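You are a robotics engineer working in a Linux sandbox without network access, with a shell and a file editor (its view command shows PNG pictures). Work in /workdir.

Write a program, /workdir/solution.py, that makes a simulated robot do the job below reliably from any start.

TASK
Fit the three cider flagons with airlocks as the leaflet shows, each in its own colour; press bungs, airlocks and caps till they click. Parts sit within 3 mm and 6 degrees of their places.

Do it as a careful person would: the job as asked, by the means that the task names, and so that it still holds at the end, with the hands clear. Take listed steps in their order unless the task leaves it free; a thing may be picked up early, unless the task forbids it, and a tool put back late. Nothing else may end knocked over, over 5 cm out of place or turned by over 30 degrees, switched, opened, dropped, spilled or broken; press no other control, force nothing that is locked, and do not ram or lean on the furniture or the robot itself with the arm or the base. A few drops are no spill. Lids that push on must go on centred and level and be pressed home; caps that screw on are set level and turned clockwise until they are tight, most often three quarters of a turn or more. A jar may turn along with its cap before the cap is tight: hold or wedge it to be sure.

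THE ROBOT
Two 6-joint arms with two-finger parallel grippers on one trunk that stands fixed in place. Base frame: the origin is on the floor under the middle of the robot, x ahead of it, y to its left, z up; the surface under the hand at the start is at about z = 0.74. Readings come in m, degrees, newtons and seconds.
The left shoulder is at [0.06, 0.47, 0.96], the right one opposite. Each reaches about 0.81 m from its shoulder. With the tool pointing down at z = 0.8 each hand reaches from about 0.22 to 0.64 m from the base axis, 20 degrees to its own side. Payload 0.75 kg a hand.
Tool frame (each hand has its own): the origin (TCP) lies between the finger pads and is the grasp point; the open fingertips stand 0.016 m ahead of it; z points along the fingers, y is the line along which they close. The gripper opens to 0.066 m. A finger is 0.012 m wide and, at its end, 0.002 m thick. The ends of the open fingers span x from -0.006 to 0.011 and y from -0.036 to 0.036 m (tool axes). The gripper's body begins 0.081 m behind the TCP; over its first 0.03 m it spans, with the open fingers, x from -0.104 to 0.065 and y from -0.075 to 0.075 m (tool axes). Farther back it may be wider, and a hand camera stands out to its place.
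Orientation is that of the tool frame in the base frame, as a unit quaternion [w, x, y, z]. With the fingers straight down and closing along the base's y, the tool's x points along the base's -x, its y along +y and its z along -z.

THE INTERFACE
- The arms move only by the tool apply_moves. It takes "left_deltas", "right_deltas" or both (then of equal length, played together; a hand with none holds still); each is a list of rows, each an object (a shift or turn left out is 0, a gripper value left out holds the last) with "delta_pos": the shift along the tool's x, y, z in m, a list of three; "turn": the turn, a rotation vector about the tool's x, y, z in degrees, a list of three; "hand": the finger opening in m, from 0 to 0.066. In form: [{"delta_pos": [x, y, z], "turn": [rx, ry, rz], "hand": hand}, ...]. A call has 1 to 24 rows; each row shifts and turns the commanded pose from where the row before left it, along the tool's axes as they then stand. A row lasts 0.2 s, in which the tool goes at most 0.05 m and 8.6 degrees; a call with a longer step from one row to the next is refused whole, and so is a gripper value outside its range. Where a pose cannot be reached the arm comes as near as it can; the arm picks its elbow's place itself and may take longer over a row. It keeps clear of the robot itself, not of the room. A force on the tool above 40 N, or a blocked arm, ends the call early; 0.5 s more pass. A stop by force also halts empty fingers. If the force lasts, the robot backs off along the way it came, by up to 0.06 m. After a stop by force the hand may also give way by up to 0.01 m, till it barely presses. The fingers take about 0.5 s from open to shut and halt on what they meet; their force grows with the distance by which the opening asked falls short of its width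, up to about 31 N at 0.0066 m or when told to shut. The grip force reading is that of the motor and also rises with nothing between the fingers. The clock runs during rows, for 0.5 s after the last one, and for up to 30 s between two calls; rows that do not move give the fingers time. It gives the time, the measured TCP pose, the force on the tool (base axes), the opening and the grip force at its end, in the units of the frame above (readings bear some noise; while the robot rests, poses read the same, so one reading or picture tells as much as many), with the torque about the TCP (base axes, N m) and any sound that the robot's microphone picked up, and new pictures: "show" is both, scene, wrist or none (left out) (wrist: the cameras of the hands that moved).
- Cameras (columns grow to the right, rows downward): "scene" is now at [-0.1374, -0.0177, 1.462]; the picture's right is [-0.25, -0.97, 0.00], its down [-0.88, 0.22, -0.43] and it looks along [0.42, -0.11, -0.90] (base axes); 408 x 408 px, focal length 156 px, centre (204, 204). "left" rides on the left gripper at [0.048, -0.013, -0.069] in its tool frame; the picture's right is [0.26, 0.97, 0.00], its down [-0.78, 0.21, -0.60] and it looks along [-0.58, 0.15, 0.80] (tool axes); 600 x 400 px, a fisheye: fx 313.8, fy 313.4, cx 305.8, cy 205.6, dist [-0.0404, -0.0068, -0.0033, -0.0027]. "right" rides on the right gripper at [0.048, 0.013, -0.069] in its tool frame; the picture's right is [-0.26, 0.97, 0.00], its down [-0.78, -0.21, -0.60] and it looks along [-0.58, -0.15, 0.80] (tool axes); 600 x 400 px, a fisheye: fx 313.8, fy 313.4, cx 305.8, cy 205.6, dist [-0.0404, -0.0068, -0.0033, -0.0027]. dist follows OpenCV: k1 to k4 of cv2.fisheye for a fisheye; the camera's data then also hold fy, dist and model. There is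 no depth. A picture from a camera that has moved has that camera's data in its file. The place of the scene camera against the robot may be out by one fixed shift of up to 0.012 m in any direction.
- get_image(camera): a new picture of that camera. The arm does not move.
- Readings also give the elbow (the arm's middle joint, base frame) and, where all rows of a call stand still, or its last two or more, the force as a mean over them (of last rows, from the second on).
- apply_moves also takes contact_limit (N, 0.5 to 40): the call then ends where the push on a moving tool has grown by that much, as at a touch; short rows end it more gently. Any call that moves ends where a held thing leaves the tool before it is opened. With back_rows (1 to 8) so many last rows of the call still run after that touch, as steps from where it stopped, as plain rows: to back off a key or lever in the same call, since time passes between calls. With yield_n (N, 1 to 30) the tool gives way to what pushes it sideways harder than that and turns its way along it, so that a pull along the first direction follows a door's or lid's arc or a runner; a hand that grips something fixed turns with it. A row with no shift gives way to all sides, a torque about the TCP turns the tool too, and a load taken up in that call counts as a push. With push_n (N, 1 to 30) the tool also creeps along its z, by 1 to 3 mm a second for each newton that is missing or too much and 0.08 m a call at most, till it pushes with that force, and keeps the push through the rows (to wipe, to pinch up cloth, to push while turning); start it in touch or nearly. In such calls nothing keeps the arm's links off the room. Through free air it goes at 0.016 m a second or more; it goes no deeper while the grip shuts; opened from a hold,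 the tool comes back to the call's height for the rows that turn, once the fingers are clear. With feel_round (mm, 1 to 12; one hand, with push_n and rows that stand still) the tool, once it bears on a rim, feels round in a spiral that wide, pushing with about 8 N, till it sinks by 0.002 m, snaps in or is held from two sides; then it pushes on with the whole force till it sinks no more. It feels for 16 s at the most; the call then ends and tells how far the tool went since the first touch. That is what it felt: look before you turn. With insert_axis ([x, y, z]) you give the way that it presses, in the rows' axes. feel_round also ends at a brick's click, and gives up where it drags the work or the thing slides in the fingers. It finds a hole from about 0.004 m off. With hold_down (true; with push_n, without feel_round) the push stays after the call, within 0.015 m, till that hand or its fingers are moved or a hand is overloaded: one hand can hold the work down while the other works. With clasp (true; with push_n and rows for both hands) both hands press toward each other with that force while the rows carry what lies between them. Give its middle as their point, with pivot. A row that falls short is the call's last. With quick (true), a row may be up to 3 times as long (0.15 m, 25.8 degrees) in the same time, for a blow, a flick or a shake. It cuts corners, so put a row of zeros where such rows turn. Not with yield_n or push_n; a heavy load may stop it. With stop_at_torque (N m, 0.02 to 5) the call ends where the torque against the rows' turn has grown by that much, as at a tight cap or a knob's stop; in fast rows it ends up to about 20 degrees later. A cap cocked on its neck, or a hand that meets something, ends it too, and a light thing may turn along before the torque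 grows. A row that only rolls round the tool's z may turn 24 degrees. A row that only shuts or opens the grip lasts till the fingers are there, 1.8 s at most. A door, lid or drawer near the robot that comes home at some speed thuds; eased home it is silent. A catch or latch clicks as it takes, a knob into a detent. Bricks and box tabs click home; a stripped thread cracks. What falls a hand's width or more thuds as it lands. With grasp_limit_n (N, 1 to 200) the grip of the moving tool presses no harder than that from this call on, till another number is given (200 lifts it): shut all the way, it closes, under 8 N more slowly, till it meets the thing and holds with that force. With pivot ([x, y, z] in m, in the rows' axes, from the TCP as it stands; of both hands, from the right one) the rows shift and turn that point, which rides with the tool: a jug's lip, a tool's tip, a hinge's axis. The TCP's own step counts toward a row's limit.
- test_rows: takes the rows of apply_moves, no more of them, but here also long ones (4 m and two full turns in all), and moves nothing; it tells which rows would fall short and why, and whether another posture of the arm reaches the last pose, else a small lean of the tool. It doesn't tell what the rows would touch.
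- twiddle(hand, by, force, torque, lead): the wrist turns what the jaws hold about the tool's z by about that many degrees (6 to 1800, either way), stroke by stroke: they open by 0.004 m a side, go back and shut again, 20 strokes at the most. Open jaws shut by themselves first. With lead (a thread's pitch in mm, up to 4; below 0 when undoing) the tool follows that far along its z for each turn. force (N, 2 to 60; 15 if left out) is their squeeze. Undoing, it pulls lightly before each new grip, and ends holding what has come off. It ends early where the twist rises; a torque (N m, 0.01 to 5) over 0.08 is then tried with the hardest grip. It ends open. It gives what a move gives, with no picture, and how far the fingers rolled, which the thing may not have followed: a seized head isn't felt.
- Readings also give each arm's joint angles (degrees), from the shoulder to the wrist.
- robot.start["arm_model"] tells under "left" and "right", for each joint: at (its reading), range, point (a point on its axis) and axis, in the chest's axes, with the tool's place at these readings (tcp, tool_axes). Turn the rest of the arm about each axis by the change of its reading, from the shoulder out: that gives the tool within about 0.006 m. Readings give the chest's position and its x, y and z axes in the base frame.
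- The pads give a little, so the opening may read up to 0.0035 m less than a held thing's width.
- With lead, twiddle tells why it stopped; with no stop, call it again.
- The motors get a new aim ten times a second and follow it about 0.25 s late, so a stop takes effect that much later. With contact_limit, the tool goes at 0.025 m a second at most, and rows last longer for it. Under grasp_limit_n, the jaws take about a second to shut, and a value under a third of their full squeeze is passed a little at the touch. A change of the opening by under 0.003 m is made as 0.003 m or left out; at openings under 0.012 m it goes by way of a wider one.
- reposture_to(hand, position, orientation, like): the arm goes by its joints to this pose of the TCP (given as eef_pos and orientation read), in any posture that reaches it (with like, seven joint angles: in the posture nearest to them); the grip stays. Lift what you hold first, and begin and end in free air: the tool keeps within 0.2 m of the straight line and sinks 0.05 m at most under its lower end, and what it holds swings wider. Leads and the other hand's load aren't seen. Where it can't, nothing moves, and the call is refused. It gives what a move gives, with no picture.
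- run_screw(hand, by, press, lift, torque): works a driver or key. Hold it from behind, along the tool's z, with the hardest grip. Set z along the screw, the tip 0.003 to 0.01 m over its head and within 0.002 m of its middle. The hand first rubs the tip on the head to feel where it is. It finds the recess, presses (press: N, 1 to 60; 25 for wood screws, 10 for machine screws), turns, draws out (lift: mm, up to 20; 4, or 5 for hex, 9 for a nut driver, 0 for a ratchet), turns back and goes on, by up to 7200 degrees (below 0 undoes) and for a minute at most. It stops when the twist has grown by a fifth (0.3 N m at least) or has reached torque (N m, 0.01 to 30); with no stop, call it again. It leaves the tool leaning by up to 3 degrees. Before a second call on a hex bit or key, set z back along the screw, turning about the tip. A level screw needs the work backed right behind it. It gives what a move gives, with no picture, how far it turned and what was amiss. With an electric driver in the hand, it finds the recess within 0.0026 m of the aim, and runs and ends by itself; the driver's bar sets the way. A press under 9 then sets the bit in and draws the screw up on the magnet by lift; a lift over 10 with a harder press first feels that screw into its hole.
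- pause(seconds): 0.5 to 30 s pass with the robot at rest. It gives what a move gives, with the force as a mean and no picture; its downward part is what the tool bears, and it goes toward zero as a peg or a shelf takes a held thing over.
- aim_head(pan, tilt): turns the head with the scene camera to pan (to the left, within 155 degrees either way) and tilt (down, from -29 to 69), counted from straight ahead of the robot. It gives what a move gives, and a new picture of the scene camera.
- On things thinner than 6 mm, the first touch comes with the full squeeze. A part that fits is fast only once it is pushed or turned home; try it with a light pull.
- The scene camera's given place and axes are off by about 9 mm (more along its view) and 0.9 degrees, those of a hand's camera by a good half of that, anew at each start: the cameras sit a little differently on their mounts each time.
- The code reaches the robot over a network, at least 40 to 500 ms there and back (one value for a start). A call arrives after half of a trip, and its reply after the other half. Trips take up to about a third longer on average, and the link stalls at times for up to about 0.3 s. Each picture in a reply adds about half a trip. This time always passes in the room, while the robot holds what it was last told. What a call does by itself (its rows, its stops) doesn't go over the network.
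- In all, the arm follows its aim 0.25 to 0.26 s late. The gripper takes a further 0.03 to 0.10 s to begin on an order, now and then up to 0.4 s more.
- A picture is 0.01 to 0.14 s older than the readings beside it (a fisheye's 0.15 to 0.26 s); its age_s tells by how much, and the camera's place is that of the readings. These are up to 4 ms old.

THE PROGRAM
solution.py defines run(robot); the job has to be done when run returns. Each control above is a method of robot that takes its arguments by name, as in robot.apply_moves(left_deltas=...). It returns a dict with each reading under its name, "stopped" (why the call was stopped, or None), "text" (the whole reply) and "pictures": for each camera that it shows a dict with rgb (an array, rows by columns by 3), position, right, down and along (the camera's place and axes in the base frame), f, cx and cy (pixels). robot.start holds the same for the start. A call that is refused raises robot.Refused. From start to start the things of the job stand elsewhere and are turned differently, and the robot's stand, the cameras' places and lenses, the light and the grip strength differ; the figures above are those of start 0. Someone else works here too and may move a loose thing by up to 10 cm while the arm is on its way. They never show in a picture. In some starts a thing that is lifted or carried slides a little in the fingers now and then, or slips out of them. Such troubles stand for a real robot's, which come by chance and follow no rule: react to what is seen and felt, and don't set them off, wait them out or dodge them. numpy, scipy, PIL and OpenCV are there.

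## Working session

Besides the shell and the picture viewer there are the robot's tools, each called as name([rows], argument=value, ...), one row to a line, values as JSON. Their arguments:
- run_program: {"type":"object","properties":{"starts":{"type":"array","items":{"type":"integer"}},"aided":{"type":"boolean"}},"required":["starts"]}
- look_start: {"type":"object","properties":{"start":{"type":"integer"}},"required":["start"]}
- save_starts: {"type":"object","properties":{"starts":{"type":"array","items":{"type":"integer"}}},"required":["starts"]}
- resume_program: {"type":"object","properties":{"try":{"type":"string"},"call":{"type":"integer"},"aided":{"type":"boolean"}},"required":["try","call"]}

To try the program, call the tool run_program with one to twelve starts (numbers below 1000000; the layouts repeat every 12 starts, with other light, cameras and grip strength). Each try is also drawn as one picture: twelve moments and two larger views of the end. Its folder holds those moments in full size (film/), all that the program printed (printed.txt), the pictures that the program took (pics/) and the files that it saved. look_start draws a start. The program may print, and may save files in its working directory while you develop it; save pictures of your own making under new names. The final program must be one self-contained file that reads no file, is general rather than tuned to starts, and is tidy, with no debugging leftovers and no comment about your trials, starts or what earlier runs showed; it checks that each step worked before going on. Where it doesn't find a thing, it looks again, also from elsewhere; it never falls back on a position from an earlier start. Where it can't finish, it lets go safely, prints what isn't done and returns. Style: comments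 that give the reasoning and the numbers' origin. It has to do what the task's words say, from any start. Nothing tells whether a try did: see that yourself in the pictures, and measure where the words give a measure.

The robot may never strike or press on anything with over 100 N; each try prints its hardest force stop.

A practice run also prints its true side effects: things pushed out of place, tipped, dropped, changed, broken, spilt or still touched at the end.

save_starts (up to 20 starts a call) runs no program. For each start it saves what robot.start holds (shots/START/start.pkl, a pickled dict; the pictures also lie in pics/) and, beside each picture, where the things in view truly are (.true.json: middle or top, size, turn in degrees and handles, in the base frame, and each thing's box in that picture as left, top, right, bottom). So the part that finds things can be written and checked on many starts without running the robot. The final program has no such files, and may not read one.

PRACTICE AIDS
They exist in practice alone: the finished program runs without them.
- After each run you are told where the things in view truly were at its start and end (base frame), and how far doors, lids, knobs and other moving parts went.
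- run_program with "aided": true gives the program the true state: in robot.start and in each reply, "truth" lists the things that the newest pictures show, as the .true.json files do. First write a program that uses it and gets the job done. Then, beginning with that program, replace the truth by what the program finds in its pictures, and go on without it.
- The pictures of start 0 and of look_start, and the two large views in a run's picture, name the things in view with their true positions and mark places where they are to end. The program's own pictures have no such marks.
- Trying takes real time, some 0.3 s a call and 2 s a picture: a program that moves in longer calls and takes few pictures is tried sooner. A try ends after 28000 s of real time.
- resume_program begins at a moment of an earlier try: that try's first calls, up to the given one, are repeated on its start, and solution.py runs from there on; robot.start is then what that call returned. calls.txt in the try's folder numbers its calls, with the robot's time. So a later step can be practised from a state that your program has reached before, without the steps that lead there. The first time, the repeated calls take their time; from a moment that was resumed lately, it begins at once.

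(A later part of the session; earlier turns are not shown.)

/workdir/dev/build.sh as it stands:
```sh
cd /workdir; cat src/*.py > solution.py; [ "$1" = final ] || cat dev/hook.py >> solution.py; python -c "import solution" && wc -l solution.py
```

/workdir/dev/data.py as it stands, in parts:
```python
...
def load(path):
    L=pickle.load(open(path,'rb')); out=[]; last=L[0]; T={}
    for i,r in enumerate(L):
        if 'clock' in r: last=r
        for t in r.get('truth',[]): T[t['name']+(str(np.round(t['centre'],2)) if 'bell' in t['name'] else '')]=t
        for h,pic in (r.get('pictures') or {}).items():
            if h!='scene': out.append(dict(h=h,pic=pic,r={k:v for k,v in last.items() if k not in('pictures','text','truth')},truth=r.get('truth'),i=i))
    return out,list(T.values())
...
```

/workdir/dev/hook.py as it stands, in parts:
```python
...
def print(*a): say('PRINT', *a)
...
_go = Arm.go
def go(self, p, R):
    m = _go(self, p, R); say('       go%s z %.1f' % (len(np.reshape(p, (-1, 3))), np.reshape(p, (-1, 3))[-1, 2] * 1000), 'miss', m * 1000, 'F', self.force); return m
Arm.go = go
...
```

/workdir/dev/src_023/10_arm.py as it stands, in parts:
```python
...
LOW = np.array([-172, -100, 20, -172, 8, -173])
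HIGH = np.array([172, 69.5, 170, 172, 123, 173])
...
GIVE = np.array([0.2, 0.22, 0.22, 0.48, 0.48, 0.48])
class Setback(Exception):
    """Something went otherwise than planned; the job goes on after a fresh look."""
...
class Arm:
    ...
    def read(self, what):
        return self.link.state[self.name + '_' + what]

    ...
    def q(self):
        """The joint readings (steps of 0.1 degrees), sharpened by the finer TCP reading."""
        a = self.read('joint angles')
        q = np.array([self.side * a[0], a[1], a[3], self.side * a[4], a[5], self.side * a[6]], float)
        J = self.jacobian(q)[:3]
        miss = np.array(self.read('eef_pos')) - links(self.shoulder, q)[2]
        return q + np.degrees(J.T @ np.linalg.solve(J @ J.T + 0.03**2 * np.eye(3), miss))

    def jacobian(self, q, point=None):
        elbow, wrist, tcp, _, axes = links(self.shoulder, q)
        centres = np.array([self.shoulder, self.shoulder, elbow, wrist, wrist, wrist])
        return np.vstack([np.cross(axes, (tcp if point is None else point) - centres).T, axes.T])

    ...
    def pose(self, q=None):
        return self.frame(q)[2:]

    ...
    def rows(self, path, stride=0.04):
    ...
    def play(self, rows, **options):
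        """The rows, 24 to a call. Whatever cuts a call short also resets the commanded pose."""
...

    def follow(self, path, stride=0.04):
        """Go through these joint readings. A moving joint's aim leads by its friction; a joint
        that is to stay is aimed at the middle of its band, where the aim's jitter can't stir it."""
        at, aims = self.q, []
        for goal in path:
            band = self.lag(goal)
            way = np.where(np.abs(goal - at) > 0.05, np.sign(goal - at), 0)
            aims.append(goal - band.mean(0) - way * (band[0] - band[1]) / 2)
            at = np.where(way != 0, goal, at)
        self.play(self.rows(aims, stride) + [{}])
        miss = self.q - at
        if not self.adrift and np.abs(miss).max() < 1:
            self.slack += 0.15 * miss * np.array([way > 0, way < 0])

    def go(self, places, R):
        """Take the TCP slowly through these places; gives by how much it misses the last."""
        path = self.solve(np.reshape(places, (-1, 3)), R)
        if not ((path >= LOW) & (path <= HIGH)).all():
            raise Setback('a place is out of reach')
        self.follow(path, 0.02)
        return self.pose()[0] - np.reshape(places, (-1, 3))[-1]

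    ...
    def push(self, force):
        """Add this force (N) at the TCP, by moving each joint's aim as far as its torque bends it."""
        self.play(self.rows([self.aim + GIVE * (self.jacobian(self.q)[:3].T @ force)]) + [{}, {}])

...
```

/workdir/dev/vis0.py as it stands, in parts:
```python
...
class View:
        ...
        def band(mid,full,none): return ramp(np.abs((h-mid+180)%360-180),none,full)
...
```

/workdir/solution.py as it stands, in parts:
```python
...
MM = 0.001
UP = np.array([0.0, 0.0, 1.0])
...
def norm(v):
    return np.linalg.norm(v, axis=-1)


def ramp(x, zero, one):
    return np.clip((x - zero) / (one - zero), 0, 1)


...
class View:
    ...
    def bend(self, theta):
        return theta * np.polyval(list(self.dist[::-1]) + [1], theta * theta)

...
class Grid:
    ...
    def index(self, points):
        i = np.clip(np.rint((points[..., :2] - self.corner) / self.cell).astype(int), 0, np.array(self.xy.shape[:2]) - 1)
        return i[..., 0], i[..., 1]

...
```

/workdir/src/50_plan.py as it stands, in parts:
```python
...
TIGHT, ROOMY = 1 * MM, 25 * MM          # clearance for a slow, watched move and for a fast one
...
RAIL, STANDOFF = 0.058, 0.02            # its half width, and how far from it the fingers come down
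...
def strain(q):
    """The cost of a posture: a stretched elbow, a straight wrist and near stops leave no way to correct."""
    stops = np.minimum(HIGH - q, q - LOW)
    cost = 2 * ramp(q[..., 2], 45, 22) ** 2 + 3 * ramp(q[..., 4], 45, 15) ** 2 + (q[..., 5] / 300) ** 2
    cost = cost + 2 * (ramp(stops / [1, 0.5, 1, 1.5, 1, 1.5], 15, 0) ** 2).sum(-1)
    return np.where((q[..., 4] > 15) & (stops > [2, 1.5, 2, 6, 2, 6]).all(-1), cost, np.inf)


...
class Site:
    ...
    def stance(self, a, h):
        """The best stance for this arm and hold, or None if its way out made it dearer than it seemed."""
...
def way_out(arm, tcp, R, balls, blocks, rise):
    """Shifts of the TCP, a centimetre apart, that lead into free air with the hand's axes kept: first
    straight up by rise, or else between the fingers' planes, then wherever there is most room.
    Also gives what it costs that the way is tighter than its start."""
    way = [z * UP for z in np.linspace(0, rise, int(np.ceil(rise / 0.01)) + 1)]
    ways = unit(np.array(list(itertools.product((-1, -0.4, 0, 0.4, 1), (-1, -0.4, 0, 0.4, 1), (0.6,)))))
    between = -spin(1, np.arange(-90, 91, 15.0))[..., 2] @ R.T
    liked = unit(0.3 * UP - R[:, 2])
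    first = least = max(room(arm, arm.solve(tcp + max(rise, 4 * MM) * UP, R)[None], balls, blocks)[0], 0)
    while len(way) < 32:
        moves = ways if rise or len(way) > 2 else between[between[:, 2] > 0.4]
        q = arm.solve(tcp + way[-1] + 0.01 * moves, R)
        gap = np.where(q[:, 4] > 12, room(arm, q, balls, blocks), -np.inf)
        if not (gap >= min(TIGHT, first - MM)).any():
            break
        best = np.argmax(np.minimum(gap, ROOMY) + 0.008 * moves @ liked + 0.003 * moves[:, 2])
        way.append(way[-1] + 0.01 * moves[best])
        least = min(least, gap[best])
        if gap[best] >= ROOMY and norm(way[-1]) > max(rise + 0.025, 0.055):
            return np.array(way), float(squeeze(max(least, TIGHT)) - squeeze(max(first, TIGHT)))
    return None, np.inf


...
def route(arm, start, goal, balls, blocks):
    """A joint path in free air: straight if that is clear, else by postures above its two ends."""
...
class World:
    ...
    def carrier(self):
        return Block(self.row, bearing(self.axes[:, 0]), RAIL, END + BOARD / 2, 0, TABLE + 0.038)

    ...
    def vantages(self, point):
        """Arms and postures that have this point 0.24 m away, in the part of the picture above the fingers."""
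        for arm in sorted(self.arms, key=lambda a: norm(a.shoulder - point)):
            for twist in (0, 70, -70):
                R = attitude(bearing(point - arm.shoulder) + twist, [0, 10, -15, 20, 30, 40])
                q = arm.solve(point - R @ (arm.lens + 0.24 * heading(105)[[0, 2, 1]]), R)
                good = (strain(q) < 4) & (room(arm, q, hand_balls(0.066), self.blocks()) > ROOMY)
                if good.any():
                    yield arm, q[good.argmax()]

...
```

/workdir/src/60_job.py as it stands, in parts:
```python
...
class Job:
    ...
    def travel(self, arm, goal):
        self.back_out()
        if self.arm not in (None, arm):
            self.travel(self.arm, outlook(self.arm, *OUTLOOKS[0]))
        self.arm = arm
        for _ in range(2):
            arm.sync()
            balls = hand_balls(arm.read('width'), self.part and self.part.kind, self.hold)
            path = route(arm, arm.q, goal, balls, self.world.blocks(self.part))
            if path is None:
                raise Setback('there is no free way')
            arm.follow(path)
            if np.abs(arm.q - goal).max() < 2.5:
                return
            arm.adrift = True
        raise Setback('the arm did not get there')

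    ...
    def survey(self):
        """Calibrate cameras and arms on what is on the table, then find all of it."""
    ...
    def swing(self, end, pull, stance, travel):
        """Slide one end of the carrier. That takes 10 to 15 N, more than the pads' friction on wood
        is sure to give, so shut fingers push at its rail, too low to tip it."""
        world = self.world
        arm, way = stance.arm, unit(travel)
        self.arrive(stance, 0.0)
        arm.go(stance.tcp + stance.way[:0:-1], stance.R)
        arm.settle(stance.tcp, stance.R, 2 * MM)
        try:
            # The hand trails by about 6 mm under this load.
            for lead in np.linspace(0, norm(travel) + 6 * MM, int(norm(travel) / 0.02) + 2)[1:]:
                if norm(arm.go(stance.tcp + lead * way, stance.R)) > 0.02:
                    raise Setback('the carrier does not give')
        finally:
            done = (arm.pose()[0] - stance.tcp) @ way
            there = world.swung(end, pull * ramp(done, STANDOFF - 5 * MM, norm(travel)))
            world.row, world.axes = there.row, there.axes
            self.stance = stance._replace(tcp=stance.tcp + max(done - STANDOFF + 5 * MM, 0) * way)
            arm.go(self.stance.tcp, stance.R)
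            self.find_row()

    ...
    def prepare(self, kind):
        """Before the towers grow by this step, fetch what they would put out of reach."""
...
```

```bash
cd /workdir; for s in 3 4 7 9; do echo == $s; grep -E "PRINT|Trace|real|swing|prepare|put_down|take |found row|!!" runs/024_start$s/log.txt | cut -c1-150 | head -48; done
```

```text
== 3
44 prepare ring clock 79.3
44 take purple ring [377.2 110.4 746. ] clock 79.3
62 put_down [ 580. -240.  746.] clock 139.6
68 take purple bung [382.3 224.9 753. ] clock 153.6
81 put_down [540. 440. 753.] clock 181.1
87 take purple cap [406.  -96.6 751.5] clock 193.6
101 put_down [ 400.  -280.   751.5] clock 221.4
108 swing -1 94 row [504.6  51.2 880. ] yaw -0.4 clock 236.9
126 found row [481.2  50.4 880. ] -8.109592553801873
126 PRINT sliding the carrier: the carrier does not give
126 swing -1 49 row [481.2  50.4 880. ] yaw -8.1 clock 274.0
142 found row [462.8  50.9 880. ] -14.19075520901087
142 PRINT sliding the carrier: the carrier does not give
142 swing 1 92 row [462.8  50.9 880. ] yaw -14.2 clock 314.7
163 found row [415.9  60.1 880. ] 1.5434408342902926
163 take white bell [603.6 115.7 761.5] clock 353.2
180 put_down [460.  420.  761.5] clock 382.1
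186 take green airlock [ 729.2 -204.2  757. ] clock 395.4
203 put_down [ 450. -450.  757.] clock 431.7
210 take green cap [623.7  -7.8 751.5] clock 447.2
227 put_down [ 560.  -430.   751.5] clock 474.6
234 swing 1 -95 row [415.9  60.1 880. ] yaw 1.5 clock 489.9
242   !! None stopped in row 2 (left hand): the force on the tool passed its limit at 40 N (the readings 
250 PRINT stopped: the flagons are not to be seen
250 swing 1 -89 row [418.6  60.1 880. ] yaw 0.6 clock 526.2
250 PRINT sliding the carrier: there is no free way
250 swing 1 -89 row [418.6  60.1 880. ] yaw 0.6 clock 526.2
250 PRINT sliding the carrier: there is no free way
250 swing 1 -89 row [418.6  60.1 880. ] yaw 0.6 clock 526.2
250 PRINT sliding the carrier: there is no free way
250 swing 1 -89 row [418.6  60.1 880. ] yaw 0.6 clock 526.2
250 PRINT sliding the carrier: there is no free way
250 swing 1 -89 row [418.6  60.1 880. ] yaw 0.6 clock 526.2
250 PRINT sliding the carrier: there is no free way
250 swing 1 -89 row [418.6  60.1 880. ] yaw 0.6 clock 526.2
250 PRINT sliding the carrier: there is no free way
250 swing 1 -89 row [418.6  60.1 880. ] yaw 0.6 clock 526.2
250 PRINT sliding the carrier: there is no free way
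250 swing 1 -89 row [418.6  60.1 880. ] yaw 0.6 clock 526.2
250 PRINT sliding the carrier: there is no free way
250 PRINT not done: red ring, green ring, purple ring, red bung, green bung, purple bung, red airlock, green airlock, purple airlock, white bell, whit
250 real time 461.07409143447876
== 4
44 prepare ring clock 78.3
44 take red ring [380.1  86.2 746. ] clock 78.3
55 put_down [490. 220. 746.] clock 127.0
61 take red cap [401.6 -62.7 751.5] clock 139.4
73 put_down [410.  180.  751.5] clock 161.6
80 swing 1 94 row [505.8 -52.1 880. ] yaw -0.4 clock 179.1
96 found row [489.3 -52.6 880. ] 4.703951488585319
96 PRINT sliding the carrier: the carrier does not give
96 swing 1 63 row [489.3 -52.6 880. ] yaw 4.7 clock 212.3
112 found row [461.5 -52.7 880. ] 13.442682748490553
112 take purple airlock [642.3 -13.  757. ] clock 252.5
129 put_down [ 350. -210.  757.] clock 294.8
135 swing 1 -85 row [461.5 -52.7 880. ] yaw 13.4 clock 308.5
149 found row [461.8 -52.6 880. ] 13.547438914225495
149 PRINT sliding the carrier: the carrier does not give
149 swing 1 -85 row [461.8 -52.6 880. ] yaw 13.5 clock 342.9
166 found row [461.8 -51.7 880. ] 13.522848577374388
166 PRINT sliding the carrier: the carrier does not give
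166 swing 1 -85 row [461.8 -51.7 880. ] yaw 13.5 clock 387.3
185 found row [501.  -46.9 880. ] 0.8143767107019441
185 take green ring [666.6 261.  746. ] clock 434.2
225 take purple ring [363.8 238.  746. ] clock 497.2
239 put_down [360.   0. 746.] clock 519.9
245 take purple ring [360.   0. 746.] clock 530.6
279 take red ring [490. 220. 746.] clock 583.6
314 prepare bung clock 637.4
314 take green bung [594.7 184.1 753. ] clock 637.4
330 PRINT fitting the green bung: there is no free way
330 PRINT fitting the green bung: there is no free way
330 PRINT fitting the green bung: there is no free way
330 PRINT fitting the green bung: there is no free way
330 put_down None clock 666.3
330 PRINT fitting the green bung: there is no free way
330 put_down None clock 666.3
330 PRINT fitting the green bung: there is no free way
330 put_down None clock 666.3
330 PRINT fitting the green bung: there is no free way
330 put_down None clock 666.3
330 PRINT fitting the green bung: there is no free way
330 put_down None clock 666.3
330 PRINT fitting the green bung: there is no free way
330 put_down None clock 666.3
330 PRINT fitting the green bung: there is no free way
330 put_down None clock 666.3
330 PRINT fitting the green bung: there is no free way
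330 put_down None clock 666.3
330 PRINT fitting the green bung: there is no free way
330 put_down None clock 666.3
== 7
44 prepare ring clock 77.3
44 swing -1 70 row [495.6  56.1 880. ] yaw 0.5 clock 77.3
62 found row [463.9  54.5 880. ] -9.815956564526449
62 take green airlock [ 478.5 -151.9  757. ] clock 142.9
75 put_down [ 380. -450.  757.] clock 181.4
81 take purple ring [638.1 -29.8 746. ] clock 192.3
96 put_down [ 450. -510.  746.] clock 219.3
103 swing -1 -62 row [463.9  54.5 880. ] yaw -9.8 clock 233.9
118 found row [464.3  53.8 880. ] -9.852193477876076
118 PRINT sliding the carrier: the carrier does not give
118 swing -1 -62 row [464.3  53.8 880. ] yaw -9.9 clock 272.8
134 found row [464.1  53.6 880. ] -9.862972818422211
134 PRINT sliding the carrier: the carrier does not give
134 swing -1 -62 row [464.1  53.6 880. ] yaw -9.9 clock 314.4
150 found row [464.   53.8 880. ] -9.876240393828724
150 PRINT sliding the carrier: the carrier does not give
150 swing -1 -62 row [464.   53.8 880. ] yaw -9.9 clock 355.8
159   !! None stopped in row 2 (right hand): the force on the tool passed its limit at 40 N (the reading 
168 found row [464.3  53.8 880. ] -9.734688520692771
168 PRINT sliding the carrier: stopped in row 2 (right hand): the force on the tool passed its limit at 40 N (the readings are from after the stop); t
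168 swing -1 -61 row [464.3  53.8 880. ] yaw -9.7 clock 398.3
184 found row [464.2  53.8 880. ] -9.70170402775725
184 PRINT sliding the carrier: the carrier does not give
184 swing -1 -61 row [464.2  53.8 880. ] yaw -9.7 clock 439.5
200 found row [464.3  53.8 880. ] -9.77746785720606
200 PRINT sliding the carrier: the carrier does not give
200 swing -1 -62 row [464.3  53.8 880. ] yaw -9.8 clock 480.5
216 found row [464.6  54.  880. ] -9.762924009863713
216 PRINT sliding the carrier: the carrier does not give
216 swing -1 -61 row [464.6  54.  880. ] yaw -9.8 clock 521.2
232 found row [464.5  53.7 880. ] -9.727974300415354
232 PRINT sliding the carrier: the carrier does not give
232 PRINT stopped: sliding the carrier failed
232 swing -1 -61 row [464.5  53.7 880. ] yaw -9.7 clock 561.8
248 found row [464.7  53.8 880. ] -9.726841633434848
248 PRINT sliding the carrier: the carrier does not give
248 swing -1 -61 row [464.7  53.8 880. ] yaw -9.7 clock 602.4
264 found row [464.5  54.  880. ] -9.724329315725592
264 PRINT sliding the carrier: the carrier does not give
264 swing -1 -61 row [464.5  54.  880. ] yaw -9.7 clock 644.8
280 found row [464.7  53.8 880. ] -9.67931347554428
280 PRINT sliding the carrier: the carrier does not give
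280 swing -1 -61 row [464.7  53.8 880. ] yaw -9.7 clock 685.6
296 found row [464.6  53.8 880. ] -9.695545779595264
296 PRINT sliding the carrier: the carrier does not give
296 swing -1 -61 row [464.6  53.8 880. ] yaw -9.7 clock 726.7
312 found row [464.7  54.  880. ] -9.664900286717563
312 PRINT sliding the carrier: the carrier does not give
== 9
44 prepare ring clock 78.8
44 take purple cap [ 404.3 -216.2  751.5] clock 78.8
56 put_down [350.    0.  751.5] clock 130.6
58   !! None None REACH
59   !! None None REACH
62 swing -1 94 row [ 504.6 -141.5  880. ] yaw 0.5 clock 139.0
87 found row [ 458.9 -141.4  880. ] -14.029066295495703
87 take purple airlock [629.7 -40.7 757. ] clock 182.7
105 put_down [ 380. -440.  757.] clock 218.4
111 swing -1 -88 row [ 458.9 -141.4  880. ] yaw -14.0 clock 230.6
117   !! None stopped in row 2 (right hand): the force on the tool passed its limit at 45 N (the reading 
125 found row [ 459.6 -141.6  880. ] -13.696297282048098
125 PRINT sliding the carrier: stopped in row 2 (right hand): the force on the tool passed its limit at 45 N (the readings are from after the stop); t
125 swing -1 -86 row [ 459.6 -141.6  880. ] yaw -13.7 clock 258.6
132   !! None stopped in row 3 (right hand): the force on the tool passed its limit at 46 N (the reading 
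140 found row [ 464.9 -141.5  880. ] -12.277493083274491
140 PRINT sliding the carrier: stopped in row 3 (right hand): the force on the tool passed its limit at 46 N (the readings are from after the stop); t
140 swing -1 -77 row [ 464.9 -141.5  880. ] yaw -12.3 clock 291.0
149   !! None stopped in row 3 (right hand): the force on the tool passed its limit at 41 N (the reading 
157 found row [ 465.7 -141.7  880. ] -12.18387733753929
157 PRINT sliding the carrier: stopped in row 3 (right hand): the force on the tool passed its limit at 41 N (the readings are from after the stop); t
157 swing -1 -76 row [ 465.7 -141.7  880. ] yaw -12.2 clock 325.6
165   !! None stopped in row 2 (right hand): the force on the tool passed its limit at 47 N (the reading 
173 found row [ 474.2 -142.1  880. ] -9.650991648542604
173 PRINT sliding the carrier: stopped in row 2 (right hand): the force on the tool passed its limit at 47 N (the readings are from after the stop); t
173 swing -1 -60 row [ 474.2 -142.1  880. ] yaw -9.7 clock 360.4
180   !! None stopped in row 3 (right hand): the force on the tool passed its limit at 41 N (the reading 
188 found row [ 474.4 -142.2  880. ] -9.554226955934803
188 PRINT sliding the carrier: stopped in row 3 (right hand): the force on the tool passed its limit at 41 N (the readings are from after the stop); t
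188 swing -1 -60 row [ 474.4 -142.2  880. ] yaw -9.6 clock 393.5
195   !! None stopped in row 3 (right hand): the force on the tool passed its limit at 41 N (the reading 
203 found row [ 477.7 -142.7  880. ] -8.647612683330319
203 PRINT sliding the carrier: stopped in row 3 (right hand): the force on the tool passed its limit at 41 N (the readings are from after the stop); t
203 swing -1 -54 row [ 477.7 -142.7  880. ] yaw -8.6 clock 426.6
212   !! None stopped in row 2 (right hand): the force on the tool passed its limit at 44 N (the reading 
220 found row [ 497.9 -143.1  880. ] -2.8993232908547153
220 PRINT sliding the carrier: stopped in row 2 (right hand): the force on the tool passed its limit at 44 N (the readings are from after the stop); t
220 swing -1 -17 row [ 497.9 -143.1  880. ] yaw -2.9 clock 462.3
235 found row [ 507.8 -142.9  880. ] -0.09146294807880727
235 PRINT stopped: sliding the carrier failed
236 PRINT not done: red ring, green ring, purple ring, red bung, green bung, purple bung, red airlock, green airlock, purple airlock, white bell, whit
236 real time 403.53846740722656
```

```bash
cd /workdir; awk '$1>=108 && $1<120' runs/024_start3/log.txt | grep -E "go|swing|arrive"| cut -c1-140; awk '$1>=234 && $1<245' runs/024_start3/log.txt | grep -E "go|swing|arrive"| cut -c1-140; echo; awk '$1>=44 && $1<113' runs/024_start7/log.txt | grep -E "go|swing|arrive"| cut -c1-140 | sed -n '1,14p;32,50p'; echo; awk '$1>=111 && $1<135' runs/024_start9/log.txt | grep -E "go|swing|arrive" | cut -c1-140; echo; awk '$1>=80 && $1<180' runs/024_start4/log.txt | grep -E "go|swing|arrive" | cut -c1-140
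```

```text
108 swing -1 94 row [504.6  51.2 880. ] yaw -0.4 clock 236.9
108 arrive right lean -0 roll 25 cost 4.0 q [29 64 40 22 64 20] clock 236.9
111        go6 z 791.2 miss [-0.6 -1.9 -3.9] F [22.7 11.1 -4. ]
112        go1 z 783.3 miss [-0.6 -1.2 -2.7] F [22.4 11.3 -5.2]
113        go1 z 783.3 miss [-0.6 -1.2 -2.2] F [ 0.6  0.2 -3.3]
114        go1 z 783.3 miss [ 0.1 -0.2 -0.4] F [ 9.6  5.4 -4.8]
115        go1 z 783.3 miss [ 7.2 -3.1  3.6] F [26.8 12.3 -5.7]
116        go1 z 783.3 miss [12.1 -7.4  7.5] F [26.   9.2 -3.4]
117        go1 z 783.3 miss [13.9 -9.6  7.9] F [25.5  7.8 -4.4]
118        go1 z 783.3 miss [ 16.8 -10.4   8.2] F [25.4  6.8 -4. ]
119        go1 z 783.3 miss [-1.6 -0.9  0.5] F [-13.6  -8.3   1.7]
234 swing 1 -95 row [415.9  60.1 880. ] yaw 1.5 clock 489.9
234 arrive left lean 45 roll 0 cost 0.8 q [ -66   29  126   73   50 -142] clock 489.9
238        go6 z 786.5 miss [-0.6 -1.8  2.5] F [-4.7  6.1  5.4]
239        go1 z 781.5 miss [ 0.  -1.5  1.7] F [-4.7  6.3  4.9]
240        go1 z 781.5 miss [-1.   1.5  0.3] F [ 1.8 -2.6  1.9]
241        go1 z 781.5 miss [-2.8 -0.1  1.2] F [-11.6   9.9   9. ]
243        go1 z 781.5 miss [-1.6 -2.6  4.9] F [ 4.8 -7.6 -7.5]

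44 swing -1 70 row [495.6  56.1 880. ] yaw 0.5 clock 77.3
44 arrive right lean -0 roll 25 cost 4.5 q [28 65 38 23 66 21] clock 77.3
47        go6 z 791.2 miss [ 0.  -0.9 -3.9] F [22.1 11.8 -4.2]
48        go1 z 783.3 miss [-0.2 -1.1 -3.8] F [21.5 11.5 -5.3]
49        go1 z 783.3 miss [-0.9 -0.8 -3.3] F [21.7 10.7 -4.4]
50        go1 z 783.3 miss [ 0.1 -0.7 -0.5] F [ 5.2  3.6 -6.3]
51        go1 z 783.3 miss [ 7.7 -3.5  1.3] F [25.7 12.4 -6.8]
52        go1 z 783.3 miss [12.2 -7.3  4.1] F [26.4  9.1 -5.7]
53        go1 z 783.3 miss [14.5 -9.   5.7] F [25.   8.5 -5.1]
54        go1 z 783.3 miss [ 15.6 -10.    5.8] F [25.2  7.6 -5.1]
55        go1 z 783.3 miss [ 16.1 -10.    6.1] F [24.3  7.1 -4.8]
56        go1 z 783.3 miss [-1.6  0.6 -3. ] F [-12.9  -6.9   3. ]
62 arrive right lean -10 roll -0 cost 6.8 q [33 61 45  5 81 35] clock 142.9
67        go5 z 792.2 miss [ 0.1 -1.6 -3.6] F [-7.7 -5.1  2.7]
99        go6 z 767.4 miss [ 2.3 -0.9  0.4] F [ 0.5 -1.2  2.6]
100        go1 z 759.2 miss [ 0.9 -3.   3.5] F [ 1.3 -4.8  9.9]
103 swing -1 -62 row [463.9  54.5 880. ] yaw -9.8 clock 233.9
103 arrive right lean 45 roll 0 cost 2.0 q [ 69  42  96 -67  46 120] clock 233.9
107        go6 z 786.5 miss [ 0.7 -0.2 -3.2] F [-3.7 -6.7  5. ]
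108        go1 z 781.5 miss [ 0.7 -0.2 -1.4] F [-3.5 -6.4  4. ]
109        go1 z 781.5 miss [0.3 2.6 3. ] F [-4.8 -5.6  1.4]
110        go1 z 781.5 miss [-16.5  11.2   2.8] F [-22.7 -11.7  17.9]
111        go1 z 781.5 miss [-1.8  1.6 -0.4] F [ 4.1  7.6 -6. ]

111 swing -1 -88 row [ 458.9 -141.4  880. ] yaw -14.0 clock 230.6
111 arrive right lean 45 roll 0 cost 0.8 q [ 62  26 133 -83  47 148] clock 230.6
114        go6 z 786.5 miss [0.  1.4 0.7] F [-4.2 -4.5  4.4]
115        go1 z 781.5 miss [-1.1  1.1  0.9] F [-4.1 -4.7  4.9]
116        go1 z 781.5 miss [-1.5  0.9 -0.3] F [-8.1 -6.   7.2]
118        go1 z 781.5 miss [2.2 3.8 3.5] F [ 4.   5.6 -8. ]
125 swing -1 -86 row [ 459.6 -141.6  880. ] yaw -13.7 clock 258.6
125 arrive right lean 45 roll 0 cost 0.8 q [ 62  26 133 -83  47 148] clock 258.6
129        go6 z 786.5 miss [ 0.1  0.7 -0.2] F [-3.7 -5.1  4.9]
130        go1 z 781.5 miss [0.1 1.1 0.3] F [-4.5 -4.7  5.1]
131        go1 z 781.5 miss [-3.9  2.6 -0. ] F [-18.7  -5.8  13.4]
133        go1 z 781.5 miss [-6.8  6.9 -0.1] F [ 4.6  5.1 -6.4]

80 swing 1 94 row [505.8 -52.1 880. ] yaw -0.4 clock 179.1
80 arrive left lean -0 roll -25 cost 6.0 q [-28  64  41 -21  64 -31] clock 179.1
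83        go6 z 791.2 miss [-1.   2.6 -2.8] F [ 23.7 -11.9  -4.5]
84        go1 z 783.3 miss [ 0.7  1.2 -1.2] F [ 5.4 -2.6  3.9]
85        go1 z 783.3 miss [ 6.1  7.5 -3. ] F [26.6 -7.7 -7.4]
86        go1 z 783.3 miss [11.2 11.4  1.8] F [27.1 -7.3 -6.1]
87        go1 z 783.3 miss [15.5 13.1  3.6] F [28.8 -5.8 -5.8]
88        go1 z 783.3 miss [-4.3 -4.2 -1.5] F [-17.5   9.4   2.7]
96 swing 1 63 row [489.3 -52.6 880. ] yaw 4.7 clock 212.3
96 arrive left lean -16 roll -24 cost 2.2 q [-27  64  42 -28  72 -39] clock 212.3
100        go7 z 788.4 miss [-1.8 -1.7 -0.2] F [10.6 -5.2 -3.4]
101        go1 z 782.1 miss [-0.6  0.  -0.7] F [ 22.5 -10.9  -4.5]
102        go1 z 782.1 miss [ 6.8  4.3 -0.6] F [ 29.5 -12.4  -7.8]
103        go1 z 782.1 miss [9.9 8.5 0.6] F [26.5 -8.  -7. ]
104        go1 z 782.1 miss [10.2 10.6  1.3] F [22.5 -4.6 -7.8]
105        go1 z 782.1 miss [15.7 12.   3. ] F [24.8 -4.4 -6. ]
106        go1 z 782.1 miss [ 0.7  0.2 -1. ] F [-16.    7.7   3.3]
112 arrive left lean 50 roll 15 cost 16.9 q [-38  68  48 -19  16  40] clock 252.5
117        go7 z 789.6 miss [-3.9  1.5 -2.9] F [ 4.9 -2.1  3.8]
119        go1 z 780.3 miss [-3.3  1.5 -3.4] F [-15.    8.8   6.8]
120        go1 z 780.3 miss [-1.2  0.7 -1.8] F [-15.9   9.3   4.9]
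121        go1 z 780.3 miss [-0.1 -0.6  0.6] F [-0.5  0.9  0.6]
122        go1 z 770.7 miss [-0.3  3.3 -1.8] F [-16.    9.3   5.8]
123        go1 z 770.7 miss [ 0.3 -0.2 -2.2] F [-16.7  11.2   6.7]
124        go1 z 770.7 miss [-1.9 -0.8 -3.4] F [ 0.  -0.3 -3.8]
125        go1 z 770.7 miss [-0.4  0.1 -2.2] F [11.9 -9.5 -5.8]
126        go1 z 770.7 miss [-0.1  0.5 -1.9] F [ 6.5 -4.7 -5.2]
129 arrive left lean 45 roll 7 cost 1.9 q [-71  66  48  33  27 -35] clock 294.8
131        go6 z 775.9 miss [ 0.9  0.8 -0.3] F [-5.1 16.7  5.7]
132        go1 z 767.4 miss [ 0.2 -1.2  4.6] F [-6.8 21.5  7.4]
135 swing 1 -85 row [461.5 -52.7 880. ] yaw 13.4 clock 308.5
135 arrive left lean -30 roll 0 cost 0.6 q [-66  37  97  44  47  72] clock 308.5
138        go6 z 788.4 miss [ 0.8 -3.2  5. ] F [-4.4  8.8  7.9]
139        go1 z 781.3 miss [ 0.3 -1.1  0.6] F [-4.5  8.8  4. ]
140        go1 z 781.3 miss [-3.9 -3.   0.8] F [-8.1  8.9  6.1]
141        go1 z 781.3 miss [-16.9 -14.2   3.9] F [-23.5   7.4  18.1]
142        go1 z 781.3 miss [ 0.7 -2.3  0.6] F [  6.8 -10.4  -6.4]
149 swing 1 -85 row [461.8 -52.6 880. ] yaw 13.5 clock 342.9
149 arrive left lean -30 roll 0 cost 0.6 q [-66  37  97  44  47  72] clock 342.9
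154        go6 z 788.4 miss [ 3.5 -0.5  3. ] F [-4.   9.2  8.1]
155        go1 z 781.3 miss [ 3.1  1.1 -1. ] F [-5.   9.1  4.2]
156        go1 z 781.3 miss [ 0.1 -0.1 -0.1] F [ 4.9 -8.8 -6.3]
157        go1 z 781.3 miss [-3.4 -2.1  1.3] F [-8.2 10.1  6.7]
158        go1 z 781.3 miss [-16.6 -12.7   4.3] F [-21.1   7.7  16.6]
159        go1 z 781.3 miss [-1.1 -0.5  0.9] F [  6.1 -10.1  -6.4]
166 swing 1 -85 row [461.8 -51.7 880. ] yaw 13.5 clock 387.3
166 arrive left lean -30 roll 0 cost 0.6 q [-66  37  98  45  47  72] clock 387.3
171        go6 z 788.4 miss [2.8 0.  3.2] F [-5.2  9.6  9. ]
172        go1 z 781.3 miss [ 1.5  0.6 -0.8] F [-4.3  9.   4.6]
173        go1 z 781.3 miss [-5.8 -2.8 -2. ] F [-9.7  7.8  3.9]
174        go1 z 781.3 miss [-14.5  -9.4  -4.4] F [-17.7   6.2   4.1]
175        go1 z 781.3 miss [-14.7  -7.8  -6.6] F [-19.6   7.7   3.5]
176        go1 z 781.3 miss [-12.8  -5.4  -8. ] F [-19.6   7.6   5.2]
177        go1 z 781.3 miss [-13.5  -6.6  -5.9] F [-20.3  11.4   3.3]
178        go1 z 781.3 miss [-1.  -1.   0.9] F [ 7.6 -9.2 -5.6]
```

```bash
cd /workdir; awk '$1>=241 && $1<=250' runs/024_start3/log.txt | grep -v "genexpr" | cut -c1-200 | head -12; awk '$1>=314 && $1<=330' runs/024_start4/log.txt | cut -c1-170 | head -32; python - <<'E'
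import pickle,numpy as np
np.set_printoptions(precision=3,suppress=True,linewidth=200)
for r,a,b,h in(('024_start3',238,250,'left'),('024_start4',322,330,'left')):
    D=pickle.load(open(f'/workdir/runs/{r}/d.pkl','rb'))
    for i in range(a,b): c=D['calls'][i]; print(i+1,c[h+'_eef_pos'],c[h+'_joint angles'],c[h+'_width'])
E
sed -n '241,251p' runs/024_start3/calls.txt | cut -c1-150
```

```text
241        go1 z 781.5 miss [-2.8 -0.1  1.2] F [-11.6   9.9   9. ]
242   !! None stopped in row 2 (left hand): the force on the tool passed its limit at 40 N (the readings 
243        go1 z 781.5 miss [-1.6 -2.6  4.9] F [ 4.8 -7.6 -7.5]
243 find_row  clock 511.9
250 PRINT stopped: the flagons are not to be seen
250 swing 1 -89 row [418.6  60.1 880. ] yaw 0.6 clock 526.2
250 arrive left lean 45 roll 0 cost 0.8 q [ -65   29  126   74   49 -142] clock 526.2
250 PRINT sliding the carrier: there is no free way
250 swing 1 -89 row [418.6  60.1 880. ] yaw 0.6 clock 526.2
250 arrive left lean 45 roll 0 cost 0.8 q [ -65   29  126   74   49 -142] clock 526.2
250 PRINT sliding the carrier: there is no free way
250 swing 1 -89 row [418.6  60.1 880. ] yaw 0.6 clock 526.2
314      v60 see_row brown flagon q 0.91 n 309 moved [ 0.4 -0.5  3. ] 0.3° est-true [ 5.1 -1.2  3. ] ttilt 0
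314      v60 see_fitted red ring q 0.67 n 102 moved [-1.1  0.  -1.1] 1.5° est-true [ 6.3 -1.2  1.9] ttilt 0
314      v60 see_fitted red ring q 0.67 n 103 moved [ -1.1   0.  -10.4] 1.3° est-true [ 6.3 -1.2  1.9] ttilt 0
314 prepare bung clock 637.4
314 take green bung [594.7 184.1 753. ] clock 637.4
314 arrive left lean 30 roll 0 cost 0.1 q [-21  52  68 -31  45  64] clock 637.4
317      v61 see_loose green bung q 0.98 n 162 moved [-3.  -0.6  2.5] 0.5° est-true [ 6.8 -1.5  2.5] ttilt 0
318        go5 z 794.7 miss [-3.5  2.7 -3.8] F [-3.3  2.1  4.7]
319      v62 see_loose green bung q 0.91 n 179 moved [0.6 0.3 2.8] 0.6° est-true [ 7.4 -1.2  2.8] ttilt 0
320        go1 z 785.4 miss [-1.8  1.5 -1.1] F [-13.8   5.6   3.4]
321        go1 z 785.4 miss [-1.2  0.4 -0.8] F [-15.6   5.4   2. ]
322        go1 z 785.4 miss [ 0.3  3.1 -0.2] F [-13.6   4.5   2. ]
323        go1 z 785.4 miss [-0.6  0.4 -0.2] F [-10.2   3.8   2.3]
324        go1 z 775.7 miss [ 0.5  1.6 -0.8] F [-12.9   5.6   4.1]
325        go1 z 775.7 miss [ 0.1  0.7 -0.5] F [-5.9  2.6 -2. ]
326        grip 30.9 18.0
328      v63 see_held green bung q 0.88 n 152 moved [ 0.7 -0.6  0.2] 0.1° est-true [ 6.7 -2.3  2.4] ttilt 0
328 insert 1 clock 662.4
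328 arrive left lean 30 roll -0 cost 1.0 q [-49  54  40  -1  59   2] clock 662.4
330 PRINT fitting the green bung: there is no free way
330 insert 1 clock 666.3
330 arrive left lean 30 roll -0 cost 1.0 q [-49  54  40  -1  59   2] clock 666.3
330 PRINT fitting the green bung: there is no free way
330 insert 1 clock 666.3
330 arrive left lean 30 roll -0 cost 1.0 q [-49  54  40  -1  59   2] clock 666.3
330 PRINT fitting the green bung: there is no free way
330 insert 1 clock 666.3
330 arrive left lean 30 roll -0 cost 1.0 q [-49  54  40  -1  59   2] clock 666.3
330 PRINT fitting the green bung: there is no free way
330 put_down None clock 666.3
330 arrive left lean 30 roll -0 cost 0.1 q [-68  54  64  32  46 -67] clock 666.3
330 PRINT fitting the green bung: there is no free way
239 [0.3322, 0.2216, 0.786] [65.4, 28.6, 0.0, 126.2, -72.9, 49.1, 141.7] 0.0
240 [0.3312, 0.2245, 0.7848] [65.6, 28.8, 0.0, 126.7, -73.5, 49.4, 142.6] 0.0
241 [0.348, 0.2245, 0.7855] [62.9, 29.3, 0.0, 125.1, -74.6, 48.6, 140.5] 0.0
242 [0.352, 0.2242, 0.7859] [62.2, 29.4, 0.0, 124.5, -74.4, 48.4, 139.5] 0.0
243 [0.3358, 0.2209, 0.7892] [65.0, 28.3, 0.0, 126.2, -73.6, 49.1, 142.0] 0.0
244 [0.3004, 0.218, 0.8342] [71.1, 19.1, 0.0, 128.5, -63.7, 54.5, 135.1] 0.0
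245 [0.3001, 0.2182, 0.8342] [71.1, 19.1, 0.0, 128.5, -63.6, 54.6, 135.1] 0.0
246 [0.3959, 0.1106, 1.0373] [46.5, 22.7, 0.0, 63.0, 1.1, 87.9, -4.6] 0.0
247 [0.396, 0.1104, 1.0375] [46.4, 22.8, 0.0, 63.0, 1.4, 87.9, -4.7] 0.0657
248 [0.3961, 0.1103, 1.0376] [46.4, 22.8, 0.0, 62.9, 1.4, 87.9, -4.7] 0.0657
249 [0.3968, 0.0712, 1.0499] [49.6, 46.2, 0.0, 19.2, 0.5, 117.1, 68.3] 0.0657
250 [0.396, 0.072, 1.0484] [49.6, 47.2, 0.0, 17.7, 0.6, 118.3, 68.3] 0.0657
323 [0.5807, 0.1892, 0.7785] [21.4, 50.0, 0.0, 70.3, 30.2, 45.1, -63.3] 0.048
324 [0.5827, 0.1879, 0.7683] [21.5, 51.6, 0.0, 69.4, 30.4, 44.3, -63.6] 0.048
325 [0.5823, 0.187, 0.7686] [21.5, 51.6, 0.0, 69.3, 30.5, 44.6, -63.5] 0.048
326 [0.582, 0.1866, 0.7695] [21.5, 51.6, 0.0, 69.1, 30.7, 44.8, -64.0] 0.0309
327 [0.5818, 0.194, 0.8277] [21.0, 44.8, 0.0, 70.1, 27.7, 49.8, -59.9] 0.0309
328 [0.5821, 0.1937, 0.8284] [21.0, 44.8, 0.0, 70.0, 27.7, 49.8, -59.9] 0.0309
329 [0.4983, -0.0369, 0.9669] [49.0, 57.1, 0.0, 19.3, 0.6, 75.4, -1.2] 0.0309
330 [0.498, -0.0373, 0.9679] [49.0, 57.7, 0.0, 17.9, 0.6, 76.2, -1.2] 0.0309
241 509.6 s apply_moves
242 510.8 s apply_moves
243 511.9 s apply_moves
244 514.1 s apply_moves
245 515.1 s reposture_to
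246 519.5 s apply_moves
247 521.0 s apply_moves
248 522.0 s apply_moves
249 525.2 s apply_moves
250 526.2 s reposture_to
```

```bash
cd /workdir; python - <<'E'
p='src/10_arm.py'; s=open(p).read()
s=s.replace('''    def follow(self, path, stride=0.04):
        """Go through these joint readings. A moving joint's aim leads by its friction; a joint
        that is to stay is aimed at the middle of its band, where the aim's jitter can't stir it."""''','''    def bend(self, force):
        """How far each joint's aim has to lead for the TCP to push with this force (N)."""
        return GIVE * (self.jacobian(self.q)[:3].T @ force)

    def follow(self, path, stride=0.04, load=np.zeros(3)):
        """Go through these joint readings. A moving joint's aim leads by its friction; a joint
        that is to stay is aimed at the middle of its band, where the aim's jitter can't stir it."""''')
s=s.replace("aims.append(goal - band.mean(0) - way * (band[0] - band[1]) / 2)","aims.append(goal - band.mean(0) - way * (band[0] - band[1]) / 2 + self.bend(load))")
s=s.replace("if not self.adrift and np.abs(miss).max() < 1:","if not self.adrift and np.abs(miss).max() < 1 and not load.any():")
s=s.replace("    def go(self, places, R):","    def go(self, places, R, load=np.zeros(3)):")
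s=s.replace("self.follow(path, 0.02)\n        return self.pose()","self.follow(path, 0.02, load)\n        return self.pose()")
s=s.replace('''        """Add this force (N) at the TCP, by moving each joint's aim as far as its torque bends it."""
        self.play(self.rows([self.aim + GIVE * (self.jacobian(self.q)[:3].T @ force)]) + [{}, {}])''','''        self.play(self.rows([self.aim + self.bend(force)]) + [{}, {}])''')
open(p,'w').write(s)

p='src/60_job.py'; s=open(p).read()
old=s[s.index("        try:\n            # The hand trails"):s.index("        finally:\n            done =")]
new='''        lead, force = STANDOFF - 8 * MM, 0.0
        try:
            # A hand that merely trails its aim also bears down, and jams the carrier. So it is kept on
            # its line by a growing force, which points a little upward.
            while lead < norm(travel) + 8 * MM:
                if arm.go(stance.tcp + min(lead, norm(travel)) * way, stance.R, force * (way + 0.2 * UP)) @ way > -3 * MM:
                    lead += 8 * MM
                elif force < 22:
                    force += 2.5
                else:
                    raise Setback('the carrier does not give')
'''
s=s.replace(old,new)
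s=s.replace("path = route(arm, arm.q, goal,","path = route(arm, arm.q.clip(LOW, HIGH), goal,")
s=s.replace('''            if np.abs(arm.q - goal).max() < 2.5:
                return''','''            if norm(arm.pose()[0] - arm.pose(goal)[0]) < 0.015 and np.abs(arm.q - goal).max() < 8:
                return''')
open(p,'w').write(s)

p='src/50_plan.py'; s=open(p).read()
s=s.replace("best = np.argmax(np.minimum(gap, ROOMY) + 0.008 * moves @ liked + 0.003 * moves[:, 2])","stretch = ramp(np.nan_to_num(q[:, 2]), 40, 20)\n        best = np.argmax(np.minimum(gap, ROOMY) + 0.008 * moves @ liked + 0.003 * moves[:, 2] - 0.02 * stretch ** 2)")
s=s.replace("good = (strain(q) < 4) & (room","good = (strain(q) < 2) & (room")
open(p,'w').write(s)
p='dev/hook.py'; s=open(p).read()
s=s.replace("def go(self, p, R):\n    m = _go(self, p, R);","def go(self, p, R, load=np.zeros(3)):\n    m = _go(self, p, R, load);").replace("'F', self.force); return m","'F', self.force, 'load %.1f' % norm(load) if load.any() else ''); return m")
open(p,'w').write(s)
E
cat > dev/extra.py <<'E'
def work(self):
    self.survey(); self.prepare('ring')
Job.work = work
E
sh dev/build.sh; cat dev/extra.py >> solution.py; awk '$1>=112 && $1<117' runs/024_start4/log.txt | cut -c1-150
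```

```text
1892 solution.py
112 found row [461.5 -52.7 880. ] 13.442682748490553
112 take purple airlock [642.3 -13.  757. ] clock 252.5
112 arrive left lean 50 roll 15 cost 16.9 q [-38  68  48 -19  16  40] clock 252.5
116      v28 see_loose purple airlock q 0.78 n 216 moved [-1.9  1.9  3.6] 0.7° est-true [ 5.5 -2.1  3.6] ttilt 90
```

run_program(starts=[7,9,4], aided=true)

```text
start 7: the program ran to its end; ended at 458 s after 221 calls; force stops 0; side effects: none; picture: runs/025_start7/film.png
truly, at the start (base frame, m): red neck ring middle [0.362, 0.049, 0.746], turned 127.0 degrees; float bell middle [0.358, -0.227, 0.761], turned -16.0 degrees; green neck ring middle [0.441, 0.369, 0.746], turned -85.0 degrees; float bell middle [0.573, -0.353, 0.761], turned 98.0 degrees; purple neck ring middle [0.64, -0.035, 0.746], turned -56.0 degrees; float bell middle [0.668, -0.289, 0.761], turned 67.0 degrees; red bung middle [0.497, 0.272, 0.753], turned -34.0 degrees; red airlock middle [0.628, -0.165, 0.757], turned 34.0 degrees; red dust cap middle [0.354, -0.343, 0.751], turned -43.0 degrees; green bung middle [0.396, 0.22, 0.753], turned -61.0 degrees; green airlock middle [0.479, -0.154, 0.757], turned -3.0 degrees; green dust cap middle [0.58, -0.263, 0.751], turned 145.0 degrees; purple bung middle [0.356, 0.452, 0.753], turned 43.0 degrees; purple airlock middle [0.503, -0.421, 0.757], turned -173.0 degrees; purple dust cap middle [0.397, -0.136, 0.751], turned -69.0 degrees; flagon carrier middle [0.5, 0.05, 0.81], turned -90.0 degrees
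truly, at the end (base frame, m): red neck ring middle [0.362, 0.049, 0.746], turned 127.0 degrees; float bell middle [0.358, -0.227, 0.761], turned -16.0 degrees; green neck ring middle [0.441, 0.369, 0.746], turned -85.0 degrees; float bell middle [0.573, -0.353, 0.761], turned 98.0 degrees; purple neck ring middle [0.453, -0.51, 0.746], turned -3.0 degrees; float bell middle [0.668, -0.289, 0.761], turned 67.0 degrees; red bung middle [0.497, 0.272, 0.753], turned -34.0 degrees; red airlock middle [0.683, -0.097, 0.757], turned -37.0 degrees; red dust cap middle [0.354, -0.343, 0.751], turned -43.0 degrees; green bung middle [0.396, 0.22, 0.753], turned -61.0 degrees; green airlock middle [0.378, -0.449, 0.757], turned 149.0 degrees; green dust cap middle [0.58, -0.263, 0.751], turned 145.0 degrees; purple bung middle [0.356, 0.452, 0.753], turned 43.0 degrees; purple airlock middle [0.503, -0.421, 0.757], turned -173.0 degrees; purple dust cap middle [0.395, -0.138, 0.751], turned -67.0 degrees

start 9: the program ran to its end; ended at 655 s after 330 calls; force stops 10, the hardest at 48 N; side effects: none; picture: runs/025_start9/film.png
truly, at the start (base frame, m): red neck ring middle [0.352, 0.252, 0.746], turned 66.0 degrees; float bell middle [0.629, -0.216, 0.761], turned -99.0 degrees; green neck ring middle [0.374, 0.108, 0.746], turned -63.0 degrees; float bell middle [0.349, -0.352, 0.761], turned 122.0 degrees; purple neck ring middle [0.531, 0.272, 0.746], turned -63.0 degrees; float bell middle [0.364, -0.569, 0.761], turned -164.0 degrees; red bung middle [0.623, 0.136, 0.753], turned -56.0 degrees; red airlock middle [0.647, -0.596, 0.757], turned 76.0 degrees; red dust cap middle [0.741, -0.356, 0.751], turned -39.0 degrees; green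 bung middle [0.344, -0.087, 0.753], turned -116.0 degrees; green airlock middle [0.592, -0.484, 0.757], turned -156.0 degrees; green dust cap middle [0.513, -0.629, 0.751], turned -18.0 degrees; purple bung middle [0.708, 0.256, 0.753], turned 167.0 degrees; purple airlock middle [0.626, -0.05, 0.757], turned -51.0 degrees; purple dust cap middle [0.399, -0.222, 0.751], turned 59.0 degrees; flagon carrier middle [0.5, -0.15, 0.81], turned -90.0 degrees
truly, at the end (base frame, m): red neck ring middle [0.352, 0.252, 0.746], turned 66.0 degrees; float bell middle [0.629, -0.216, 0.761], turned -99.0 degrees; green neck ring middle [0.374, 0.108, 0.746], turned -63.0 degrees; float bell middle [0.349, -0.352, 0.761], turned 122.0 degrees; purple neck ring middle [0.531, 0.272, 0.746], turned -63.0 degrees; float bell middle [0.364, -0.569, 0.761], turned -164.0 degrees; red bung middle [0.623, 0.136, 0.753], turned -56.0 degrees; red airlock middle [0.647, -0.596, 0.757], turned 76.0 degrees; red dust cap middle [0.741, -0.356, 0.751], turned -39.0 degrees; green bung middle [0.344, -0.087, 0.753], turned -116.0 degrees; green airlock middle [0.592, -0.484, 0.757], turned -156.0 degrees; green dust cap middle [0.513, -0.629, 0.751], turned -18.0 degrees; purple bung middle [0.708, 0.256, 0.753], turned 167.0 degrees; purple airlock middle [0.376, -0.454, 0.757], turned 31.0 degrees; purple dust cap middle [0.314, 0.062, 0.752], turned -31.0 degrees; airlock stand middle [0.495, -0.47, 0.753], turned -90.0 degrees

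start 4: the program ran to its end; ended at 677 s after 338 calls; force stops 0; side effects: none; picture: runs/025_start4/film.png
truly, at the start (base frame, m): red neck ring middle [0.373, 0.087, 0.746], turned -84.0 degrees; float bell middle [0.385, -0.139, 0.761], turned 84.0 degrees; green neck ring middle [0.656, 0.262, 0.746], turned -32.0 degrees; float bell middle [0.335, -0.323, 0.761], turned -24.0 degrees; purple neck ring middle [0.357, 0.238, 0.746], turned 4.0 degrees; float bell middle [0.653, -0.459, 0.761], turned -157.0 degrees; red bung middle [0.638, 0.401, 0.753], turned 2.0 degrees; red airlock middle [0.408, -0.435, 0.757], turned 130.0 degrees; red dust cap middle [0.397, -0.059, 0.751], turned -127.0 degrees; green bung middle [0.585, 0.185, 0.753], turned 83.0 degrees; green airlock middle [0.39, -0.31, 0.757], turned -87.0 degrees; green dust cap middle [0.66, -0.238, 0.751], turned -13.0 degrees; purple bung middle [0.491, 0.328, 0.753], turned 31.0 degrees; purple airlock middle [0.635, -0.009, 0.757], turned 123.0 degrees; purple dust cap middle [0.593, -0.309, 0.751], turned -14.0 degrees; flagon carrier middle [0.5, -0.05, 0.81], turned -90.0 degrees
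truly, at the end (base frame, m): red neck ring middle [0.483, 0.221, 0.746], turned 17.0 degrees; float bell middle [0.385, -0.139, 0.761], turned 84.0 degrees; green neck ring middle [0.656, 0.262, 0.746], turned -32.0 degrees; float bell middle [0.335, -0.323, 0.761], turned -24.0 degrees; purple neck ring middle [0.357, 0.238, 0.746], turned 4.0 degrees; float bell middle [0.653, -0.459, 0.761], turned -157.0 degrees; red bung middle [0.638, 0.401, 0.753], turned 2.0 degrees; red airlock middle [0.408, -0.435, 0.757], turned 130.0 degrees; red dust cap middle [0.406, 0.179, 0.751], turned 90.0 degrees; green bung middle [0.585, 0.185, 0.753], turned 83.0 degrees; green airlock middle [0.39, -0.31, 0.757], turned -87.0 degrees; green dust cap middle [0.66, -0.238, 0.751], turned -13.0 degrees; purple bung middle [0.491, 0.328, 0.753], turned 31.0 degrees; purple airlock middle [0.356, -0.208, 0.757], turned 30.0 degrees; purple dust cap middle [0.593, -0.309, 0.751], turned -14.0 degrees
```

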